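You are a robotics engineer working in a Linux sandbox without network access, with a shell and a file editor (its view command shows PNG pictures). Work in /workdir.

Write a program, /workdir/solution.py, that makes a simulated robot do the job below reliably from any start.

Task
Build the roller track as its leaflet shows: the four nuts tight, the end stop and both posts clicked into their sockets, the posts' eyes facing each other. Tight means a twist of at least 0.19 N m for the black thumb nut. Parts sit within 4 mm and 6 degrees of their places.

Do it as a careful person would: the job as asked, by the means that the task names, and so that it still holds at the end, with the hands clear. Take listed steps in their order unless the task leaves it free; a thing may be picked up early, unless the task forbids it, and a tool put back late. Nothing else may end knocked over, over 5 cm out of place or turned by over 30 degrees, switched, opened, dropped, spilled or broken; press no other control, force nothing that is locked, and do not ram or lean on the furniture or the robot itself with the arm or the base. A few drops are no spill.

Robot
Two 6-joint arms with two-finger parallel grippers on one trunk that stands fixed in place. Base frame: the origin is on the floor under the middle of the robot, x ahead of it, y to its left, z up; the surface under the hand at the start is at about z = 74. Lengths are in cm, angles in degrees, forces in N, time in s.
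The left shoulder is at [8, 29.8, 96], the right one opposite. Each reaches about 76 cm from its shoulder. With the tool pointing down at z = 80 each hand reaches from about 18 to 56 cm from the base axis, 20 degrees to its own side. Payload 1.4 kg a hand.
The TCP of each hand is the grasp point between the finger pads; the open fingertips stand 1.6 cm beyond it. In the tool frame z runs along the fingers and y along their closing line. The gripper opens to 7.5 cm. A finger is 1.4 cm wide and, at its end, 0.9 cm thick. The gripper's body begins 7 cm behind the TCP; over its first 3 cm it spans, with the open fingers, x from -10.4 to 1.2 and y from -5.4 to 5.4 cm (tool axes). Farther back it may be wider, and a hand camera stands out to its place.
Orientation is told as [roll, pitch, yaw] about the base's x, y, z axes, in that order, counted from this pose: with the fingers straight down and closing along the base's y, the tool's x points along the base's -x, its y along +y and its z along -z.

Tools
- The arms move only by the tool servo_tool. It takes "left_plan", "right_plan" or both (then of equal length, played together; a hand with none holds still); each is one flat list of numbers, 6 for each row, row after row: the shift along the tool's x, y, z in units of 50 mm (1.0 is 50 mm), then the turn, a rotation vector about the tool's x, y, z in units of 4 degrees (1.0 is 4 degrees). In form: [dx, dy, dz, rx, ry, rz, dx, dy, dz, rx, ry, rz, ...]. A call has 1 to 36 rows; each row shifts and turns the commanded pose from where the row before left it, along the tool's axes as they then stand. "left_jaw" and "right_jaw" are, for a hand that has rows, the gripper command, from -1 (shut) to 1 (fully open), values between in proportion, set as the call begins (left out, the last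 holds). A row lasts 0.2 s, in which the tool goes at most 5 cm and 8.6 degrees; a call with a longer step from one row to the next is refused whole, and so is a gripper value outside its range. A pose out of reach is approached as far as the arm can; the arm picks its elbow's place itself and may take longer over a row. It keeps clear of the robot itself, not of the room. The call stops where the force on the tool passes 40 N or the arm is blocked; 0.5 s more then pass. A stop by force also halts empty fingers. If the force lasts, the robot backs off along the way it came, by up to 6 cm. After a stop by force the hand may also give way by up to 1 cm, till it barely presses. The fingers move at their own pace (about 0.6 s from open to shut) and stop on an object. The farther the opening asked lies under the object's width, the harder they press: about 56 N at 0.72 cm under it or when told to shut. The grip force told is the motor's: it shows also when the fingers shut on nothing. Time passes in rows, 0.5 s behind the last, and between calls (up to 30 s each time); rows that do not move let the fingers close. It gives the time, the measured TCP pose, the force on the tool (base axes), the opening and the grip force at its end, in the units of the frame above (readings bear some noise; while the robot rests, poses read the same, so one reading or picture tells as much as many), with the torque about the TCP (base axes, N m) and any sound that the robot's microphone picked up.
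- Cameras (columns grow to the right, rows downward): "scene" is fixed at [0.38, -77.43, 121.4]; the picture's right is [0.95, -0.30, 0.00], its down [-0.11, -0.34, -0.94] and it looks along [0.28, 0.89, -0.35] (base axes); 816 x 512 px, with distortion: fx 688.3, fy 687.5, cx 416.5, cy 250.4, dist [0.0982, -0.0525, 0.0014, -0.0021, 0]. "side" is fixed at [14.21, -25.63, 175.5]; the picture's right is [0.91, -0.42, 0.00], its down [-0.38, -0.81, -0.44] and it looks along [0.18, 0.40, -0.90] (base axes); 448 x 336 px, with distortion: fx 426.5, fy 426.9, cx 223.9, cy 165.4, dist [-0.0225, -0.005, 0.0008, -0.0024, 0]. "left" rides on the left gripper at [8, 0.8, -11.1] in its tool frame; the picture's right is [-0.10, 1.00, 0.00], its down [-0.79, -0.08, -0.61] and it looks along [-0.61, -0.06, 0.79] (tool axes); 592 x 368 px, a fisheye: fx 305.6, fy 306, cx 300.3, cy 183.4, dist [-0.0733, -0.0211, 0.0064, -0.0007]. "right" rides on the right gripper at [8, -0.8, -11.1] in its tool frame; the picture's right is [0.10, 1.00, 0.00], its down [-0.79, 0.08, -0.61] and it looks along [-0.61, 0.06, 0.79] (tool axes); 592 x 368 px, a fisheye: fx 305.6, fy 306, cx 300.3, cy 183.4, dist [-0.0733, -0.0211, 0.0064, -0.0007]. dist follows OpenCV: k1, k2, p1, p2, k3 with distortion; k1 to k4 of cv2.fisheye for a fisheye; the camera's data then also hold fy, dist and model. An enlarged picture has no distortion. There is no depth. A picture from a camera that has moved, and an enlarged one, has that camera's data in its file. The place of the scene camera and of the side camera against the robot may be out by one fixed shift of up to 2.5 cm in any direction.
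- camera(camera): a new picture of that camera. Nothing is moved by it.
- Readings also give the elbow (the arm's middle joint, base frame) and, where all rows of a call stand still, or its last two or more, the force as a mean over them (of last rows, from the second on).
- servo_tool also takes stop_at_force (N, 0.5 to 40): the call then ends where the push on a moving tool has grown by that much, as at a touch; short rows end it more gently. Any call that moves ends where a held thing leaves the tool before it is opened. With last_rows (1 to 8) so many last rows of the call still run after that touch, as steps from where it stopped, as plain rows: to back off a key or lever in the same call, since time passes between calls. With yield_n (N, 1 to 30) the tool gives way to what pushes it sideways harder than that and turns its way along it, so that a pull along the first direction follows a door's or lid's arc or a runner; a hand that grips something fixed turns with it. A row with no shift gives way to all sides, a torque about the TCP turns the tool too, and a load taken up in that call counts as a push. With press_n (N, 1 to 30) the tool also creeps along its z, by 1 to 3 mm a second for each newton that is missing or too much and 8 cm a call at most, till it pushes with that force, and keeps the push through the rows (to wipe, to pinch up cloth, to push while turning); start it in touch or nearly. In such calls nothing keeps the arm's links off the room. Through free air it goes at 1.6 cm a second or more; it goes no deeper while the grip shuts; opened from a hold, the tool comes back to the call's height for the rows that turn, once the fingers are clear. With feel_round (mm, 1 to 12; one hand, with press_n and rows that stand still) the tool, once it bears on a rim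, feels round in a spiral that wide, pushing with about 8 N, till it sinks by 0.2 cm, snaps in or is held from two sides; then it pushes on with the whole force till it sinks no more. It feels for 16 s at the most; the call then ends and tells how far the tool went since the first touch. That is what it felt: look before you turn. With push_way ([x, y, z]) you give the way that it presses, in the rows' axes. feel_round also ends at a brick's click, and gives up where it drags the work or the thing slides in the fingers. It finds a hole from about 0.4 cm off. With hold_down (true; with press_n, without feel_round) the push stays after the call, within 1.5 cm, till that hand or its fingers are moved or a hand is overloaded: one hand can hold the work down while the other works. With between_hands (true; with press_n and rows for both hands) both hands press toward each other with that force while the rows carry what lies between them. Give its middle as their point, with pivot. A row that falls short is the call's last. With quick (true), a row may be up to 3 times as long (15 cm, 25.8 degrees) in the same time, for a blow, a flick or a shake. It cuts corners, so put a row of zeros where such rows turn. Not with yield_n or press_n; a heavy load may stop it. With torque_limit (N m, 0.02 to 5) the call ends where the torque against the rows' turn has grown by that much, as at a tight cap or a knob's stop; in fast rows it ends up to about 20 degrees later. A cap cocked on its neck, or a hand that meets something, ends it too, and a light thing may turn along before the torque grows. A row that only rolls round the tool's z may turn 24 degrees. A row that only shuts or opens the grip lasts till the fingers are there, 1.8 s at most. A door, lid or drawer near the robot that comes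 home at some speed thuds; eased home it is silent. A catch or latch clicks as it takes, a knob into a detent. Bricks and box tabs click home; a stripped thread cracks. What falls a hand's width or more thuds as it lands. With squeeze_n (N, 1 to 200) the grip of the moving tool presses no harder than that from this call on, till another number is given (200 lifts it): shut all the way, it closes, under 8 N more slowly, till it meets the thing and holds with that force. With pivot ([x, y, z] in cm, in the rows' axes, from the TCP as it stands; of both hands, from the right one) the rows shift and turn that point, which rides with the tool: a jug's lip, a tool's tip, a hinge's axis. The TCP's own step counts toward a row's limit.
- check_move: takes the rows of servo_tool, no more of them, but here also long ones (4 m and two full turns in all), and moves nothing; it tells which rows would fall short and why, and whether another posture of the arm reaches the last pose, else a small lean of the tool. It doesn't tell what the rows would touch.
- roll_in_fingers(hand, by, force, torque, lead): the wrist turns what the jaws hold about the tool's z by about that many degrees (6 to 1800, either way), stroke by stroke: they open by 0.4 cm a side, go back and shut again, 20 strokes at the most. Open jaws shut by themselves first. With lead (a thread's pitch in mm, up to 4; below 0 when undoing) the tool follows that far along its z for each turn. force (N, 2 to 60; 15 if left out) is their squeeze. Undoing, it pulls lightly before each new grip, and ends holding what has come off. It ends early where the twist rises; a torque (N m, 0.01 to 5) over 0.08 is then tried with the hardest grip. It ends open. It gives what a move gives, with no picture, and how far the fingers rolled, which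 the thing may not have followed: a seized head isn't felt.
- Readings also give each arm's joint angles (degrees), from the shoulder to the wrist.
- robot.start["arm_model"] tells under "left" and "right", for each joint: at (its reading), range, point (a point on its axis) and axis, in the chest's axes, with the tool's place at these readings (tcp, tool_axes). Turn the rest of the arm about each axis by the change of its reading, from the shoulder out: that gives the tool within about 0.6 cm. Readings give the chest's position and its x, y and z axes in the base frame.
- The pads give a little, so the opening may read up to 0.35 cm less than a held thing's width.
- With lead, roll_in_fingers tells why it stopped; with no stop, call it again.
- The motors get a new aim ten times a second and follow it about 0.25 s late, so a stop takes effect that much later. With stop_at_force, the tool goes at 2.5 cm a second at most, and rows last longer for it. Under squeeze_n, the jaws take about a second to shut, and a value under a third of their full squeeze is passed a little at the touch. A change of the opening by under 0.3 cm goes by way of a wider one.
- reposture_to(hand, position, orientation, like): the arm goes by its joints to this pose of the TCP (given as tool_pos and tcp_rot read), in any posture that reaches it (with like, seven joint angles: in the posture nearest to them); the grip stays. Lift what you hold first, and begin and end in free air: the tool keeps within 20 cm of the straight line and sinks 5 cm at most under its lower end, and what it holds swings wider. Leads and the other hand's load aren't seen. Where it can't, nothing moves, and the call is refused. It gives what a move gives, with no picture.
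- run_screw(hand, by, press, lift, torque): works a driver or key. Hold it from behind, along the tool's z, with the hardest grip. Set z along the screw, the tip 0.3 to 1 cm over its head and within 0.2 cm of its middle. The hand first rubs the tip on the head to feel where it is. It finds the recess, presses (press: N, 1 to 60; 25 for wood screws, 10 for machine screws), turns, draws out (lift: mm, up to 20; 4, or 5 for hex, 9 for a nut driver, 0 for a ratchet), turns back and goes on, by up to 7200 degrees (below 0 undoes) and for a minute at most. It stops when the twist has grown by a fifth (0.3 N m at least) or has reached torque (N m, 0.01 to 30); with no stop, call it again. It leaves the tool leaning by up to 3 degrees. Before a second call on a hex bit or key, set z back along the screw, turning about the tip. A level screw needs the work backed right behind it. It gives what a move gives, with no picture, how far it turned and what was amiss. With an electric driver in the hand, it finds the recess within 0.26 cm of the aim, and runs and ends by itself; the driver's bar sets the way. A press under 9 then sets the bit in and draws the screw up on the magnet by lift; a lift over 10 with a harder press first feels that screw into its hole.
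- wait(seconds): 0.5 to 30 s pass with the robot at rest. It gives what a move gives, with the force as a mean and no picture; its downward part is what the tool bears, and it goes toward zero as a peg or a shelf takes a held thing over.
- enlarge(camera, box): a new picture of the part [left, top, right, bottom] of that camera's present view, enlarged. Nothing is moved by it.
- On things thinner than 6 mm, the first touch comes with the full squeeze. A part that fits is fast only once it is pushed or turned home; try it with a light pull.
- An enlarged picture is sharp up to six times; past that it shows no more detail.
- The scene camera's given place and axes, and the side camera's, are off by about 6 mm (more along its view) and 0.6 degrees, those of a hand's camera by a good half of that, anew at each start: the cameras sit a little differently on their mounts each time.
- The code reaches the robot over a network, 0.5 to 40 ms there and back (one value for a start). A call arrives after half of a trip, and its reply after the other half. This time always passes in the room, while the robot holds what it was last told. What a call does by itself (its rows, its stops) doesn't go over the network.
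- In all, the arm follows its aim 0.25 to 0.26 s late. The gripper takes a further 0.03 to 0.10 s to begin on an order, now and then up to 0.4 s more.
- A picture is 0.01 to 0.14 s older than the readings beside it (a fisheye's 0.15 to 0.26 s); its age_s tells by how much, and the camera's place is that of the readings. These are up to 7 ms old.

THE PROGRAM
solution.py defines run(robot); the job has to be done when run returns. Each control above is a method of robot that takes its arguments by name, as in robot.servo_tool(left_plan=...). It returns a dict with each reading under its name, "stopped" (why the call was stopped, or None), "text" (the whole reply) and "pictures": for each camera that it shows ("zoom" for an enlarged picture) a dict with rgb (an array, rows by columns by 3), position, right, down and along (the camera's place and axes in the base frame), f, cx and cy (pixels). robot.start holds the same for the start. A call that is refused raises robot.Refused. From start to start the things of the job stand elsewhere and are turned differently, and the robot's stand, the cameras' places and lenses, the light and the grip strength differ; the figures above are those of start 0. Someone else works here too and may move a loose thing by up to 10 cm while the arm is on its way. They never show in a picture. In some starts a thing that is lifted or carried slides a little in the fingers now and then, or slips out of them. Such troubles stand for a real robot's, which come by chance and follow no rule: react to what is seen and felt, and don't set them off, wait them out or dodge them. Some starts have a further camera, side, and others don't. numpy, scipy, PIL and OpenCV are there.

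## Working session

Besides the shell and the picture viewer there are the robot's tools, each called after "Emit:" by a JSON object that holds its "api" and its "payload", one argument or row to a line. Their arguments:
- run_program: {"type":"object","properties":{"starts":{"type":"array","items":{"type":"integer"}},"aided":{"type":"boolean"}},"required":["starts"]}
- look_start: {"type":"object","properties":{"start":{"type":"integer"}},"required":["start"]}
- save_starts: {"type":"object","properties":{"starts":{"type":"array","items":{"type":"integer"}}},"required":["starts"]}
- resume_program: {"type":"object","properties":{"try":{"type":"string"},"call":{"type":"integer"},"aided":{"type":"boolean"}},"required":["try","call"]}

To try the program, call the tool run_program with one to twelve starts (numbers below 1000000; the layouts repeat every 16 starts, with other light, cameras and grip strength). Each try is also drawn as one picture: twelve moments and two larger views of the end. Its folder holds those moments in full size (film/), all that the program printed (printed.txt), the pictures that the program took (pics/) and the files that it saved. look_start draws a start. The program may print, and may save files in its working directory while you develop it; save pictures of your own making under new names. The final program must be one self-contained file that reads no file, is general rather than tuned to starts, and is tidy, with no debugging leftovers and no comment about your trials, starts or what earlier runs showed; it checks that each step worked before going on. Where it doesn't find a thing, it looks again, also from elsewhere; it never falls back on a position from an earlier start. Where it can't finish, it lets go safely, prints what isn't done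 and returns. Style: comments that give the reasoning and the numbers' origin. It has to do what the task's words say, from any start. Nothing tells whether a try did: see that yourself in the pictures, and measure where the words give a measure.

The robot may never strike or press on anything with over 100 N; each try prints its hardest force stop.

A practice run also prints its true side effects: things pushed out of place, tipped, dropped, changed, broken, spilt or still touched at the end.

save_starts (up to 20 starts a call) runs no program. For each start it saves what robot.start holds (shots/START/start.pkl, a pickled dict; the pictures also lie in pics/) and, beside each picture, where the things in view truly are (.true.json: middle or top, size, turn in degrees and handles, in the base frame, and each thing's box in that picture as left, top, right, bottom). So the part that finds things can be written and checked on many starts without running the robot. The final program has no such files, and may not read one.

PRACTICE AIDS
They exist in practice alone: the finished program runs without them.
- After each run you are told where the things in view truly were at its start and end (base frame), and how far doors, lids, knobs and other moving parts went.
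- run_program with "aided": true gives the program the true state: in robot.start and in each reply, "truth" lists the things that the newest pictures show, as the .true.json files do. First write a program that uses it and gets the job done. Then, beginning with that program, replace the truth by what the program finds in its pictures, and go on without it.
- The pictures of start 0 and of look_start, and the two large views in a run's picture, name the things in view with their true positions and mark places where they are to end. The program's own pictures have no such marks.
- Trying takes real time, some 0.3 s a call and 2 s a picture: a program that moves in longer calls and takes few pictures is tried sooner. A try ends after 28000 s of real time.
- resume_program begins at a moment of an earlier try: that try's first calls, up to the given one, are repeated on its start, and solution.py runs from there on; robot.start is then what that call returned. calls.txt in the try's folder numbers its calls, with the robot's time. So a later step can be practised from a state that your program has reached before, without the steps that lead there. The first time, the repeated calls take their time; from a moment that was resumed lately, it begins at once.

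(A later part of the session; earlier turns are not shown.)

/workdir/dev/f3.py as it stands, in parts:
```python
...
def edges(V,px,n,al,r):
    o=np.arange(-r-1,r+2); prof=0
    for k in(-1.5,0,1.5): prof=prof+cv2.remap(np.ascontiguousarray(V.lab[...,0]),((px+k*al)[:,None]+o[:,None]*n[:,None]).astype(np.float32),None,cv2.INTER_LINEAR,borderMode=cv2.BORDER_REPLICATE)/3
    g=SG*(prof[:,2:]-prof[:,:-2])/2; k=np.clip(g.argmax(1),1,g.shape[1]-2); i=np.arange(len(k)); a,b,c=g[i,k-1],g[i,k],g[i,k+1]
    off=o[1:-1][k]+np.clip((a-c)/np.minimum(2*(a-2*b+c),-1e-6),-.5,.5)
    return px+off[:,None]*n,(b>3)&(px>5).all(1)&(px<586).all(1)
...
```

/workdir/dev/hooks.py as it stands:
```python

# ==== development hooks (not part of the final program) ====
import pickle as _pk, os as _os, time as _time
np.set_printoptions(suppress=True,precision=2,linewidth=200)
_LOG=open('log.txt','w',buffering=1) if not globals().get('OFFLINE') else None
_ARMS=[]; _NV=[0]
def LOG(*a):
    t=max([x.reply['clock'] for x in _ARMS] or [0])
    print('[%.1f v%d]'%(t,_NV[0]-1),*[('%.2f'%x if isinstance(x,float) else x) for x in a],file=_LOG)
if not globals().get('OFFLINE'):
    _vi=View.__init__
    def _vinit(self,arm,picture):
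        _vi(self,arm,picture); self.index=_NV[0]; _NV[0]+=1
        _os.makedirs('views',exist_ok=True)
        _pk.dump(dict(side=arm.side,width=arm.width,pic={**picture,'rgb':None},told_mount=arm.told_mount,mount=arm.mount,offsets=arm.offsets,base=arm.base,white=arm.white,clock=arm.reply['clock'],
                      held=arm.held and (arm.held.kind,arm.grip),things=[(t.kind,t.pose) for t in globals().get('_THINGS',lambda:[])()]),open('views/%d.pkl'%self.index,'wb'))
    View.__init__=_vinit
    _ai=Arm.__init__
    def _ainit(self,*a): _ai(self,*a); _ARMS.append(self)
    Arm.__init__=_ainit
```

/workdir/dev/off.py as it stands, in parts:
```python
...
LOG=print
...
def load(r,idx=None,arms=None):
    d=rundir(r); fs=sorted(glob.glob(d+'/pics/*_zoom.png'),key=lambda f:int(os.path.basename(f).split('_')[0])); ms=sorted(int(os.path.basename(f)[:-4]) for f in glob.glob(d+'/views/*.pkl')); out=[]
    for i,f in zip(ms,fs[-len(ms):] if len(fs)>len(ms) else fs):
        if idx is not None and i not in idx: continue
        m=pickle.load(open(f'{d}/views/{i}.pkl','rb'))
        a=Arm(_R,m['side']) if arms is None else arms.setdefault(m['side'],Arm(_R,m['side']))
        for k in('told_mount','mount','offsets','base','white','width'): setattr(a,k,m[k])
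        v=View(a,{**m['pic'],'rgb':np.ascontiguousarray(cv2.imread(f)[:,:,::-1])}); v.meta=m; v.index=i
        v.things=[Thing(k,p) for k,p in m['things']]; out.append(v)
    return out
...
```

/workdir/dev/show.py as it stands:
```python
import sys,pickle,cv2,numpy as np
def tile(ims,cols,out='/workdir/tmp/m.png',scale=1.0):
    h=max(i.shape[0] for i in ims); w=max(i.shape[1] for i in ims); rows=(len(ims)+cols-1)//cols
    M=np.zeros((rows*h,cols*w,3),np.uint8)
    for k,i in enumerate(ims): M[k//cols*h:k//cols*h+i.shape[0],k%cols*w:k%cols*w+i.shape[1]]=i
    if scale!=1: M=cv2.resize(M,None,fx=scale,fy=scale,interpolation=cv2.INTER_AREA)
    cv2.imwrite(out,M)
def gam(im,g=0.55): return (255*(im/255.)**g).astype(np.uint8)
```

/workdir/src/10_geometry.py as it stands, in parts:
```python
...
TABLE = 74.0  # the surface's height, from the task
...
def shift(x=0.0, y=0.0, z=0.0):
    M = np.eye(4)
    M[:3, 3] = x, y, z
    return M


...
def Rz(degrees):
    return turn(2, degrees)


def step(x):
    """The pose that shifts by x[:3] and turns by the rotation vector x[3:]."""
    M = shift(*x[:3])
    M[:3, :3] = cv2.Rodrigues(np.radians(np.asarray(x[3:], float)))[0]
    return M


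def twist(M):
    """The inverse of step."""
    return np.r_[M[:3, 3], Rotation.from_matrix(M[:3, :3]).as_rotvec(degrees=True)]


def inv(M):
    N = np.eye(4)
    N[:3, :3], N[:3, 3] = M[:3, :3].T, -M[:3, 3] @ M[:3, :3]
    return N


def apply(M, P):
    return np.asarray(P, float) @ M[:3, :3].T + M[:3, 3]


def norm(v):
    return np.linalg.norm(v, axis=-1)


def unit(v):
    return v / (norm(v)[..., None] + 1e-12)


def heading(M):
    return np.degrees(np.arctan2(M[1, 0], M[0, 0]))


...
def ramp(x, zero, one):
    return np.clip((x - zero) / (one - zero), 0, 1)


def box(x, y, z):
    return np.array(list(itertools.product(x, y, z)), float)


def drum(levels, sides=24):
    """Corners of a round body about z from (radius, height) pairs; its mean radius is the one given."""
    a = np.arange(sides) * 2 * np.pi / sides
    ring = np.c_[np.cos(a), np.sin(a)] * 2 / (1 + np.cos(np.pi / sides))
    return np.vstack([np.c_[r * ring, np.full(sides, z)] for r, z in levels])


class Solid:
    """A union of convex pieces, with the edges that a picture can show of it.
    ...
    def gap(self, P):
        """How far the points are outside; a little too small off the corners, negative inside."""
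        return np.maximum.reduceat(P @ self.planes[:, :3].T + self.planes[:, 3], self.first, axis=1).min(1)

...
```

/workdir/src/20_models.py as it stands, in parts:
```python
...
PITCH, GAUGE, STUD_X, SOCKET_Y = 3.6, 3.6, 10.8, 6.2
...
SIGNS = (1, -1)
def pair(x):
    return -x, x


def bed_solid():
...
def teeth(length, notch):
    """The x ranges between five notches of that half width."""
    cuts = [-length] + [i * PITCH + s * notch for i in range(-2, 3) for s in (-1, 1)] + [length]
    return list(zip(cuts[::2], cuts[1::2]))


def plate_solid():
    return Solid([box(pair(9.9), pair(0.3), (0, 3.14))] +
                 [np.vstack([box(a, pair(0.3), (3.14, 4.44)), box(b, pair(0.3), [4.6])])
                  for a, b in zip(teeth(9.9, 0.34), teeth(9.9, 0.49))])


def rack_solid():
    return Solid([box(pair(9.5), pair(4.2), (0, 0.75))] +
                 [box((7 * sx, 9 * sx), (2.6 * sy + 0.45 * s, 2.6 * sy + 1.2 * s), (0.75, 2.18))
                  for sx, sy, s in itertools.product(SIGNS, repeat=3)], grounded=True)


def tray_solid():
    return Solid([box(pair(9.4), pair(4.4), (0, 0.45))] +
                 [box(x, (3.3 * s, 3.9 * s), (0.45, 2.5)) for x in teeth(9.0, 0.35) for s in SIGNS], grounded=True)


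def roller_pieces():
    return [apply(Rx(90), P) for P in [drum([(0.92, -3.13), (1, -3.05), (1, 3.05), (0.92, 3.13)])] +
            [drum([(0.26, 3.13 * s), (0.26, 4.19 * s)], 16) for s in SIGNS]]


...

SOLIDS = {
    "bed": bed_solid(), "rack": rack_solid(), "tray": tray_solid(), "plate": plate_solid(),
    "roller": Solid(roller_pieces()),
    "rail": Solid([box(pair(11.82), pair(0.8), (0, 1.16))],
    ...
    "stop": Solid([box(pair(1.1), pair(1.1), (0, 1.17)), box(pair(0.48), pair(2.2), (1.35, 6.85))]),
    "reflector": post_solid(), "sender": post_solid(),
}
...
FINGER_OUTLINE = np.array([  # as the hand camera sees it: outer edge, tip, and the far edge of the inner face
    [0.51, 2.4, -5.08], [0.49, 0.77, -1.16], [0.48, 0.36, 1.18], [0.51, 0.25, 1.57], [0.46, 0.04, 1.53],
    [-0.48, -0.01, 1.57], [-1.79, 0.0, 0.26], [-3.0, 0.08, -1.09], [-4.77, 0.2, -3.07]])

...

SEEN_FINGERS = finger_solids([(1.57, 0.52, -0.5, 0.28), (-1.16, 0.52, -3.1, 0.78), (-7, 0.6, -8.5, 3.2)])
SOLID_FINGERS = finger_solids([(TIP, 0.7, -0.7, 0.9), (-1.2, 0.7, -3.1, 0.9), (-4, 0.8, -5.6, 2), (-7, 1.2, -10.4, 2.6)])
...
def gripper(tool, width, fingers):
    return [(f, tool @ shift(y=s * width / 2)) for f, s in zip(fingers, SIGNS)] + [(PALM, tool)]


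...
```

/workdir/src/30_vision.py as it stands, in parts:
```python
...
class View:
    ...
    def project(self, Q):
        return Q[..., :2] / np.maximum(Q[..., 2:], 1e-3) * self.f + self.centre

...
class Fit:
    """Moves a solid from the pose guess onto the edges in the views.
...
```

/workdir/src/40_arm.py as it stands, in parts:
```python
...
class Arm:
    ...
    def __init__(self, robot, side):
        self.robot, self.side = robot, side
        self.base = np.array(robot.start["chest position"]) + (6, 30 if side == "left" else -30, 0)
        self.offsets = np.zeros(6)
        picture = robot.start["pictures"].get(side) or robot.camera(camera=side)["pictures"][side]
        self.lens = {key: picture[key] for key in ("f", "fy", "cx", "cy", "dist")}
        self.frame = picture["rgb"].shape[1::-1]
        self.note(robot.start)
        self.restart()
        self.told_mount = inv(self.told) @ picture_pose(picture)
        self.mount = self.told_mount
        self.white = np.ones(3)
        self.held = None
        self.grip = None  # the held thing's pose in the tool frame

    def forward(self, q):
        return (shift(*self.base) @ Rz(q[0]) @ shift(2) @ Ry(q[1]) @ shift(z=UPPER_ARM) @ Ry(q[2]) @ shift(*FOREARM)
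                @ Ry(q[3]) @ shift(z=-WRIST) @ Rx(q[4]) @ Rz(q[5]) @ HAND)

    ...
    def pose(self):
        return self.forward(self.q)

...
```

View /workdir/tmp/m.png

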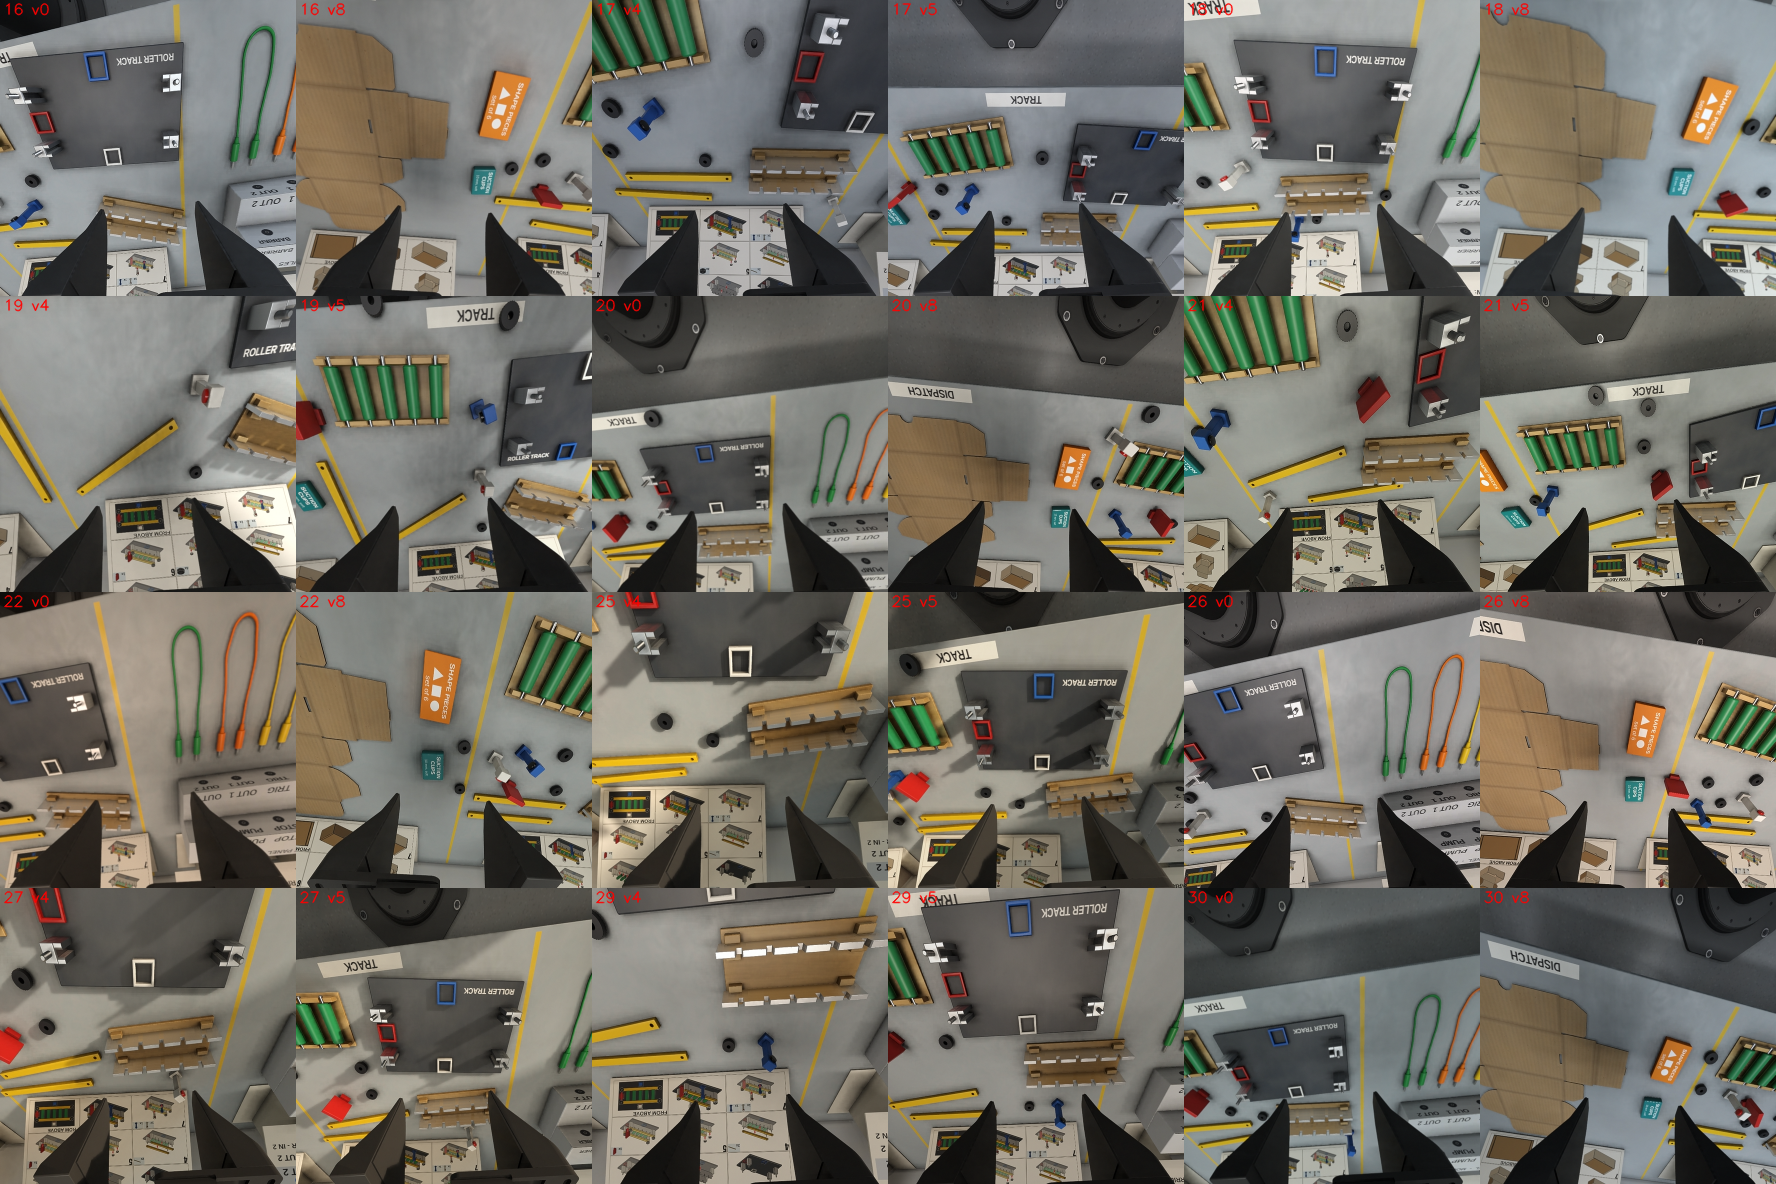

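```bash
cd /workdir/src && python3 - <<'EOF'
s=open('20_models.py').read()
s=s.replace("""    [0.51, 2.4, -5.08], [0.49, 0.77, -1.16], [0.48, 0.36, 1.18], [0.51, 0.25, 1.57], [0.46, 0.04, 1.53],
    [-0.48, -0.01, 1.57], [-1.79, 0.0, 0.26], [-3.0, 0.08, -1.09], [-4.77, 0.2, -3.07]])""","""    [0.53, 2.4, -5.18], [0.51, 0.77, -1.26], [0.5, 0.36, 1.08], [0.53, 0.25, 1.47], [0.48, 0.04, 1.43],
    [-0.46, -0.01, 1.47], [-1.77, 0.0, 0.16], [-2.98, 0.08, -1.19], [-4.75, 0.2, -3.17]])""")
s=s.replace("(1.57, 0.52, -0.5, 0.28), (-1.16, 0.52, -3.1, 0.78)","(1.47, 0.53, -0.5, 0.28), (-1.26, 0.53, -3.1, 0.78)")
s=s.replace("def rack_solid():\n    return Solid([box(pair(9.5), pair(4.2), (0, 0.75))] +\n                 [box((7 * sx, 9 * sx), (2.6 * sy + 0.45 * s, 2.6 * sy + 1.2 * s), (0.75, 2.18))\n                  for sx, sy, s in itertools.product(SIGNS, repeat=3)], grounded=True)",
"def rack_pieces():\n    return [box(pair(9.5), pair(4.2), (0, 0.75))] + [\n        box((7 * sx, 9 * sx), (2.6 * sy + 0.45 * s, 2.6 * sy + 1.2 * s), (0.75, 2.18))\n        for sx, sy, s in itertools.product(SIGNS, repeat=3)]")
s=s.replace("def tray_solid():\n    return Solid([box(pair(9.4), pair(4.4), (0, 0.45))] +\n                 [box(x, (3.3 * s, 3.9 * s), (0.45, 2.5)) for x in teeth(9.0, 0.35) for s in SIGNS], grounded=True)",
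"def tray_pieces():\n    return [box(pair(9.4), pair(4.4), (0, 0.45))] + [\n        box(x, (3.3 * s, 3.9 * s), (0.45, 2.5)) for x in teeth(9.0, 0.35) for s in SIGNS]")
s=s.replace("def plate_solid():\n    return Solid([box(pair(9.9), pair(0.3), (0, 3.14))] +\n                 [np.vstack([box(a, pair(0.3), (3.14, 4.44)), box(b, pair(0.3), [4.6])])\n                  for a, b in zip(teeth(9.9, 0.34), teeth(9.9, 0.49))])",
"def plate_pieces():\n    return [box(pair(9.9), pair(0.3), (0, 3.14))] + [\n        np.vstack([box(a, pair(0.3), (3.14, 4.44)), box(b, pair(0.3), [4.6])])\n        for a, b in zip(teeth(9.9, 0.34), teeth(9.9, 0.49))]")
s=s.replace('''SOLIDS = {
    "bed": bed_solid(), "rack": rack_solid(), "tray": tray_solid(), "plate": plate_solid(),
    "roller": Solid(roller_pieces()),''','''IN_RACK = [shift(0, 2.6 * s, 0.8) for s in SIGNS]
IN_TRAY = [shift(PITCH * i, 0, 2.0) for i in range(-2, 3)]
SOLIDS = {
    "bed": bed_solid(), "plate": Solid(plate_pieces()), "roller": Solid(roller_pieces()),
    "rack": Solid(rack_pieces(), grounded=True), "tray": Solid(tray_pieces(), grounded=True),
    "full rack": Solid(rack_pieces() + [apply(M, P) for M in IN_RACK for P in plate_pieces()], grounded=True),
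    "full tray": Solid(tray_pieces() + [apply(M, roller_pieces()[0]) for M in IN_TRAY], grounded=True),''')
open('20_models.py','w').write(s)
EOF
cat > 35_search.py <<'EOF'
# ------------------------------------------------------------------------------------------------------------- search

HUES = {  # middle and half width of the hue, least saturation
    "red": (0, 17, 0.4), "blue": (218, 20, 0.4), "green": (143, 25, 0.35), "yellow": (50, 12, 0.5), "wood": (34, 13, 0.25)}


def column(*heights):
    return box([0], [0], heights)


# For each kind: the turn after which it looks the same, the grid step of a search, and points that have a colour seen
# from any side ("not" for those beside it that must not have it). The first group lies about the upright axis.
LOOKS = {
    "bed": (360, 1.0, [("dark", box((-2, 2), (-2, 2), [1])), ("dark", box((-7, -3.5, 3.5, 7), (-6, 0, 6), [1])),
                       ("red", box((9.5, 12.1), pair(1.3), [1.7])), ("blue", box(pair(1.3), (-7.5, -4.9), [1.7]))]),
    "full tray": (180, 0.7, [("green", column(2)), ("green", box(np.arange(-2, 3) * PITCH, (-2.3, 0, 2.3), [2])),
                             ("wood", box((-8.5, -5.4, -1.8, 1.8, 5.4, 8.5), pair(3.6), [2.2]))]),
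    "full rack": (180, 0.7, [("wood", column(0.75)), ("wood", box((-8.5, -4, 0, 4, 8.5), (-3.5, 0, 3.5), [0.75])),
                             ("not wood", np.vstack([box(pair(12), (-3, 0, 3), [0]), box((-6, 0, 6), pair(7), [0])]))]),
    "rail": (180, 0.5, [("yellow", column(0.6)), ("yellow", box((-11.4, -8, -4, 4, 8, 11.4), pair(0.4), [0.6])),
                        ("not yellow", box(pair(13.2), [0], [0.3])), ("not yellow", box((-8, 0, 8), pair(1.9), [0.6]))]),
    "roller": (180, 0.5, [("green", column(0)), ("green", box(pair(0.5), (-2.5, 0, 2.5), [0])),
                          ("not green", box([0], pair(4), [0]))]),
    "nut": (0, 0.4, [("dark", drum([(0.6, 0.7)], 6)), ("not dark", drum([(2.1, 0.6)], 10))]),
    "stop": (180, 0.5, [("red", column(0.6, 2, 4, 6.3)), ("red", box([0], pair(1.7), (2, 4, 6.3)))]),
    "sender": (90, 0.5, [("blue", column(0.6, 2, 3.5, 5, 6.6, 7.8))]),
    "reflector": (90, 0.4, [("busy", column(0.6, 3, 5, 7.5)), ("pale", column(0.6, 2, 3.5, 5, 6.6, 7.8))]),
}


def edge_maps(view):
    """How clear an edge each pixel has across each of eight directions."""
    if "edges" not in view.maps:
        lab = cv2.GaussianBlur(view.lab, (0, 0), 0.7)
        dx, dy = (cv2.Sobel(lab, cv2.CV_32F, i, 1 - i) / 8 for i in (1, 0))
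        xx, yy, xy = (dx * dx).sum(2), (dy * dy).sum(2), (dx * dy).sum(2)
        clear = (255 * (xx + yy) / (xx + yy + 1)).astype(np.uint8)
        across = np.arctan2(2 * xy, xx - yy) * 4 / np.pi
        view.maps["edges"] = [clear * (abs((across - k + 4) % 8 - 4) < 0.8) for k in range(8)]
    return view.maps["edges"]


def colour_map(view, name):
    """How well each pixel has the colour, from 0 to 255; "open" marks those that the gripper does not hide."""
    if "open" not in view.maps:
        free = np.full(view.rgb.shape[:2], 255, np.uint8)
        for solid, M in gripper(np.eye(4), view.width, SEEN_FINGERS):
            Q = apply(inv(view.arm.mount) @ M, solid.points)
            cv2.fillConvexPoly(free, cv2.convexHull(view.project(Q[Q[:, 2] > 1.5]).astype(np.int32)), 0)
        # The table is grey, so the commonest tint near grey is that of the light and the camera.
        rgb = cv2.GaussianBlur(view.rgb, (0, 0), 0.8).astype(np.float32) + 4
        some = rgb[::6, ::6][free[::6, ::6] > 0]
        tints, tint = np.log(some / some.mean(1, keepdims=True)), np.zeros(3)
        for width in (0.3, 0.2, 0.12, 0.08):
            grey = np.exp(-0.5 * (norm(tints - tint) / width) ** 2) * some.mean(1)
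            tint = grey @ tints / (grey.sum() + 1e-6)
        light = np.percentile(some.mean(1)[grey >= np.median(grey)], 80)
        hue, saturation, value = cv2.split(cv2.cvtColor((rgb / np.exp(tint) / light).astype(np.float32), cv2.COLOR_RGB2HSV))
        maps = {key: ramp(abs((hue - middle + 180) % 360 - 180), half + 4, half - 4) * ramp(saturation, least - 0.1, least + 0.1)
                for key, (middle, half, least) in HUES.items()}
        maps["dark"] = ramp(value, 0.8, 0.55) * ramp(saturation, 0.45, 0.3)
        maps["black"] = ramp(value, 0.5, 0.3) * ramp(saturation, 0.6, 0.4)
        maps["pale"] = ramp(value, 0.3, 0.5) * ramp(saturation, 0.3, 0.18)
        view.maps.update({key: (255 * m).astype(np.uint8) for key, m in maps.items()}, open=free)
    if name == "busy" and name not in view.maps:
        reach = int(view.f / 25) | 1  # the width of a post's stem, seen from afar
        view.maps[name] = cv2.dilate(np.max(edge_maps(view), 0), np.ones((reach, reach), np.uint8))
    return 255 - view.maps[name[4:]] if name.startswith("not ") else view.maps[name]


def lookup(view, Q):
    """Rows and columns of points in the camera's frame, and which of them the picture shows."""
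    px = view.project(Q) + 0.5
    x, y = np.moveaxis(np.clip(px, 0, view.size - 1).astype(np.int32), -1, 0)
    return (y, x), (Q[..., 2] > 2) & (px > 0).all(-1) & (px < view.size).all(-1) & (colour_map(view, "open")[y, x] > 0)


def placed(N, P):
    """The points P under each of the poses N."""
    return np.einsum("kij,nj->kni", N[:, :3, :3], P, optimize=True) + N[:, None, :3, 3]


def colour_score(groups, poses, views, spread=0.0):
    """For each pose, how well the marks have their colours; spread cm of error are forgiven."""
    score = 1.0
    for name, P in groups:
        total, count = 0.0, 0.0
        for view in views:
            Q = placed(inv(view.pose) @ poses, P)
            at, seen = lookup(view, Q)
            if seen.any():
                size = 2 * int(spread * view.f / np.median(Q[seen, 2])) + 1
                image = cv2.dilate(colour_map(view, name), np.ones((size, size), np.uint8))
                total, count = total + (image[at] / 255 * seen).mean(1), count + seen.mean(1)
        score = score * (total + 0.02) / (count + 0.1)  # a group that is out of sight counts as a poor match
    return score * np.ones(len(poses))


def edge_score(solid, poses, views, spread):
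    """For each pose, how much better the pictures' edges agree with the solid's than with edges across them."""
    lengths = norm(solid.edges[:, 1] - solid.edges[:, 0]) * solid.sharp
    at = np.linspace(0, lengths.sum(), 122)[1:-1]
    e = np.searchsorted(np.cumsum(lengths), at)
    a, b, m, n = solid.edges[e].swapaxes(0, 1)
    P = b + unit(a - b) * (np.cumsum(lengths)[e] - at)[:, None]
    total, count = 0.0, 20.0
    for view in views:
        N = inv(view.pose) @ poses
        Q = placed(N, P)
        (y, x), seen = lookup(view, Q)
        if seen.any():
            rays = -np.einsum("kij,ki->kj", N[:, :3, :3], N[:, :3, 3])[:, None] - P
            seen &= np.maximum(np.sum(rays * m, -1), np.sum(rays * n, -1)) > 0
            along = view.project(placed(N, P + 0.05 * unit(b - a))) - view.project(Q)
            k = np.round(np.arctan2(along[..., 0], -along[..., 1]) * 8 / np.pi).astype(int) % 8
            size = 2 * int(spread * view.f / np.median(Q[..., 2]).clip(8) + 0.5) + 1
            maps = np.array([cv2.dilate(image, np.ones((size, size), np.uint8)) for image in edge_maps(view)])
            total = total + ((maps[k, y, x] / 255 - maps[(k + 4) % 8, y, x] / 510) * seen).sum(1)
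            count = count + seen.sum(1)
    return total / count * np.ones(len(poses))


def candidates(kind, views, area, count, rest=np.eye(4), taken=(), spread=0.0):
    """The likeliest poses of a thing that rests on the table within the area (x0, x1, y0, y1), best first."""
    period, grid, groups = LOOKS[kind]
    solid = SOLIDS[kind]
    cells = box(np.arange(area[0], area[1], grid), np.arange(area[2], area[3], grid), [TABLE])
    for thing in taken:
        cells = cells[thing.solid.gap(apply(inv(thing.pose), cells + (0, 0, 0.3))) > 0.5]
    poses = np.tile(rest, (len(cells), 1, 1))
    poses[:, :3, 3] += cells
    score = colour_score(groups[:1], poses, views, spread)
    cells = cells[np.argsort(-score)[:min(np.sum(score > 0.3), 6000)]]
    if not len(cells):
        return []
    span = norm(apply(rest, solid.corners)[:, :2]).max()
    turns = np.linspace(0, period, int(np.radians(period) * span / grid / 1.2) + 1, endpoint=False)
    best, scores = np.zeros((0, 4, 4)), np.zeros(0)
    for angle in turns:
        poses = np.tile(Rz(angle) @ rest, (len(cells), 1, 1))
        poses[:, :3, 3] += cells
        best, scores = np.r_[best, poses], np.r_[scores, colour_score(groups, poses, views, spread)]
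        keep = np.argsort(-scores)[:6000 if kind == "reflector" else 400]  # white on grey is told by edges alone
        best, scores = best[keep], scores[keep]
    scores *= np.concatenate([edge_score(solid, best[i:i + 1000], views, 0.55 * grid + spread)
                              for i in range(0, len(best), 1000)]).clip(0.01)
    found = []
    while len(found) < count and scores.max() > 0:
        found.append(best[scores.argmax()])
        scores[norm(best[:, :3, 3] - found[-1][:3, 3]) < min(span, 2.0) + 0.2] = 0
    return found


EOF
cat > 50_survey.py <<'EOF'
# -------------------------------------------------------------------------------------------------------- calibration

AREA = (14, 76, -48, 56)  # what the two arms can reach of the table
LANDMARKS = ("bed", "full tray", "full rack")


def sight(kind, view, guess=None):
    """Where a big thing stands before the camera: (kind, view, pose in the camera's frame, covariance), or None."""
    guesses = [guess] if guess is not None else candidates(kind, [view], AREA, 2, spread=0.5)
    fits = [Fit(SOLIDS[kind], [view], M, (2, 2, 2, 4, 4, 4), (1.5, 1, 0.6, 0.3, 0.15, 0.08)) for M in guesses]
    fit = max(fits, key=lambda f: f.score, default=None)
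    if fit is None or fit.score < 0.45 or fit.count < 200:
        return None
    # Besides the fit's own error, play and flex put the hand some 0.08 cm and 0.15 degrees off in each posture.
    tool = inv(fit.pose) @ view.tool
    J = np.array([twist(tool @ step(e) @ inv(tool)) for e in np.diag(np.repeat([0.08, 0.15], 3))]).T
    return kind, view, inv(view.pose) @ fit.pose, 4 * np.linalg.inv(fit.information + 1e-3 * np.eye(6)) + J @ J.T


def calibrate(arms, sightings):
    """Sets each arm's joint offsets and height so that the landmarks stand level and still. Returns their poses."""
    kinds = sorted({kind for kind, _, _, _ in sightings})
    roots = [np.linalg.cholesky(np.linalg.inv(cover)).T for _, _, _, cover in sightings]
    first = {kind: view.pose @ N for kind, view, N, _ in sightings}
    doubt = np.array([0.4, 0.7, 0.7, 4, 2, 2, 0.3])  # the wrist has most of the error that the task tells of

    def unpack(x):
        for arm, values in zip(arms, x[:14].reshape(2, 7)):
            arm.offsets, arm.base[2] = values[:6], arm.height + values[6]
        return {kind: shift(a, b, TABLE) @ Rz(c) for kind, (a, b, c) in zip(kinds, x[14:].reshape(-1, 3))}

    def errors(x):
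        places = unpack(x)
        out = [x[:14] / np.tile(doubt, 2)]
        for (kind, view, N, _), root in zip(sightings, roots):
            D = inv(view.pose @ N) @ places[kind]
            out.append(root @ twist(D @ Rz(180) if D[0, 0] < 0 and LOOKS[kind][0] == 180 else D))
        return np.concatenate(out)

    x = np.concatenate([np.r_[arm.offsets, arm.base[2] - arm.height] for arm in arms] +
                       [[*first[kind][:2, 3], heading(first[kind])] for kind in kinds])
    before = [(arm.offsets, arm.base[2]) for arm in arms]
    result = least_squares(errors, least_squares(errors, x, max_nfev=4).x, loss="cauchy", f_scale=3, max_nfev=8)
    places = unpack(result.x)
    for arm, (offsets, height) in zip(arms, before):
        arm.goal = arm.goal + arm.offsets - offsets
    LOG("calib", *[np.r_[a.offsets, a.base[2] - a.height] for a in arms], "res", norm(result.fun[14:].reshape(-1, 6)).round(1))
    return places


EOF
python3 - <<'EOF'
s=open('/workdir/src/40_arm.py').read()
s=s.replace("""        self.offsets = np.zeros(6)
""","""        self.offsets, self.height, self.lift = np.zeros(6), 0, 0
""").replace("self.offsets, self.height, self.lift = np.zeros(6), 0, 0","self.offsets, self.rise = np.zeros(6), 0.0")
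s=s.replace("        self.white = np.ones(3)\n","")
s=s.replace("""    def forward(self, q):
        return (shift(*self.base) @""","""    def forward(self, q):
        return (shift(*self.base) @""")
s=s.replace("self.offsets, self.rise = np.zeros(6), 0.0","self.offsets = np.zeros(6)")
open('/workdir/src/40_arm.py','w').write(s)
s=open('/workdir/src/50_survey.py').read()
s=s.replace("Sets each arm's joint offsets and height so","Sets each arm's joint offsets so").replace("[0.4, 0.7, 0.7, 4, 2, 2, 0.3]","[0.4, 0.7, 0.7, 4, 2, 2]")
s=s.replace("""        for arm, values in zip(arms, x[:14].reshape(2, 7)):
            arm.offsets, arm.base[2] = values[:6], arm.height + values[6]
""","""        arms[0].offsets, arms[1].offsets = x[:6], x[6:12]
""").replace("x[14:]","x[12:]").replace("x[:14]","x[:12]").replace("fun[14:]","fun[12:]")
s=s.replace("""    x = np.concatenate([np.r_[arm.offsets, arm.base[2] - arm.height] for arm in arms] +
                       [[*first[kind][:2, 3], heading(first[kind])] for kind in kinds])
    before = [(arm.offsets, arm.base[2]) for arm in arms]
""","""    before = [arm.offsets for arm in arms]
    x = np.concatenate(before + [[*first[kind][:2, 3], heading(first[kind])] for kind in kinds])
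""").replace("for arm, (offsets, height) in zip","for arm, offsets in zip").replace("*[np.r_[a.offsets, a.base[2] - a.height] for a in arms]","*[a.offsets for a in arms]")
open('/workdir/src/50_survey.py','w').write(s)
s=open('/workdir/dev/hooks.py').read().replace("white=arm.white,",""); open('/workdir/dev/hooks.py','w').write(s)
s=open('/workdir/dev/off.py').read().replace("'white',",""); open('/workdir/dev/off.py','w').write(s)
EOF
cd ../dev && cat > d1.py <<'EOF'
from off import *
for s in map(int,sys.argv[1:]):
    arms={}; V=load(f'009_start{s}',None,arms); A=[arms['left'],arms['right']]
    for a in A: a.mount=shift(0.02,0,-0.1)@a.mount
    V=[v for v in V if v.index not in(1,2,9,10)]; S=[]; t=time.time(); o=''
    for v in V:
        o+=' v%d:'%v.index
        for k in LANDMARKS:
            g=candidates(k,[v],AREA,1,spread=0.5)
            if not g: o+=' -'; continue
            f=Fit(SOLIDS[k],[v],g[0],(2,2,2,4,4,4),(1.5,1,.6,.3,.15,.08)); tr=[m for n,m,y in TRUTH[s%16] if {'bed':'bed','full tray':'roller','full rack':'plate'}[k] in n]
            good=norm(f.pose[:2,3]-np.mean(tr,0)[:2])<4
            o+=' %s%d/%d'%('+' if good else 'x',100*f.score,f.count)
            r=sight(k,v,g[0]) if good else None
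            if r: S.append(r)
    print(s,o,'%.1fs'%(time.time()-t)); t=time.time(); P=calibrate(A,S); print('   ',[(P[k][:2,3],round(heading(P[k]),1)) for k in P][:1],[(m,y) for n,m,y in TRUTH[s%16] if 'bed' in n],'%.1fs'%(time.time()-t))
EOF
python3 d1.py 16 17 19 25
```

```text
16  v0: +80/741 x27/585 +84/345 v3: x31/247 x36/164 +84/563 v4: x37/262 x32/195 +79/487 v5: +76/625 x83/645 +83/343 v6: +81/859 +77/177 x40/182 v7: +80/938 x33/195 +83/452 v8: x34/195 x40/160 x41/243 v11: x29/206 x36/201 x24/269 16.3s
calib [-0.    0.09  0.7   4.43  0.81 -3.75] [ 0. -0. -0.  0.  0.  0.] res [1.3 2.3 2.5 3.3 3.4 2.6 2.6 2.  3.6]
    [(array([29.17, 28.08]), np.float64(-95.1))] [((31.3, 27.6, 77.9), -95.0)] 0.4s
17  v0: +74/557 x44/147 x44/213 v3: +77/578 x41/234 +85/495 v4: +72/467 +85/442 +82/461 v5: +74/463 +83/510 +40/220 v6: +81/873 x29/46 +84/430 v7: +79/959 x34/394 +86/663 v8: x17/250 +74/347 x44/118 v11: x28/359 x16/352 x33/375 15.7s
calib [-0.15 -0.06 -0.15 -1.02 -0.44  4.84] [ 0.05  0.33  0.16 -0.02 -1.25  4.83] res [1.3 1.6 1.4 1.3 1.8 0.7 3.  1.7 1.3 1.3 2.8 2.4 1. ]
    [(array([44.53, 28.71]), np.float64(-93.5))] [((43.9, 29.2, 77.9), -93.0)] 0.7s
19  v0: +78/687 x48/100 +75/311 v3: x36/272 x35/260 +76/562 v4: x37/329 x40/260 +74/296 v5: +66/334 +78/722 +75/360 v6: +75/944 x20/558 +80/431 v7: +77/865 x19/243 +76/515 v8: x46/136 x45/165 x46/140 v11: x30/145 - x29/325 14.3s
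calib [-0.   -0.17  0.98  3.91  0.52  2.1 ] [ 0.  0.  0.  0. -0. -0.] res [1.8 0.8 2.8 3.6 5.9 3.6 2.4 2.6 3.5 2.9 4.3]
    [(array([32.3 , 36.55]), np.float64(91.6))] [((34.3, 36.5, 77.9), 91.0)] 0.7s
25  v0: +74/323 x44/166 +78/343 v3: x33/200 x19/683 +82/523 v4: +75/510 x39/255 +82/557 v5: +72/656 +78/289 +79/362 v6: +73/880 +81/272 x29/212 v7: +74/891 x21/278 +78/387 v8: x27/373 +50/611 x43/206 v11: x30/214 x36/262 x38/438 16.7s
calib [-0.59 -0.09 -0.04 -2.41 -0.13 -0.42] [ 0.42  0.97  0.56 -0.37  0.72 -0.35] res [2.4 2.4 1.8 1.7 1.  2.2 1.5 1.5 3.5 1.5 2.3 1.6 4.7]
    [(array([38.7, 10.1]), np.float64(-96.3))] [((37.8, 10.5, 77.9), -96.0)] 0.6s
```

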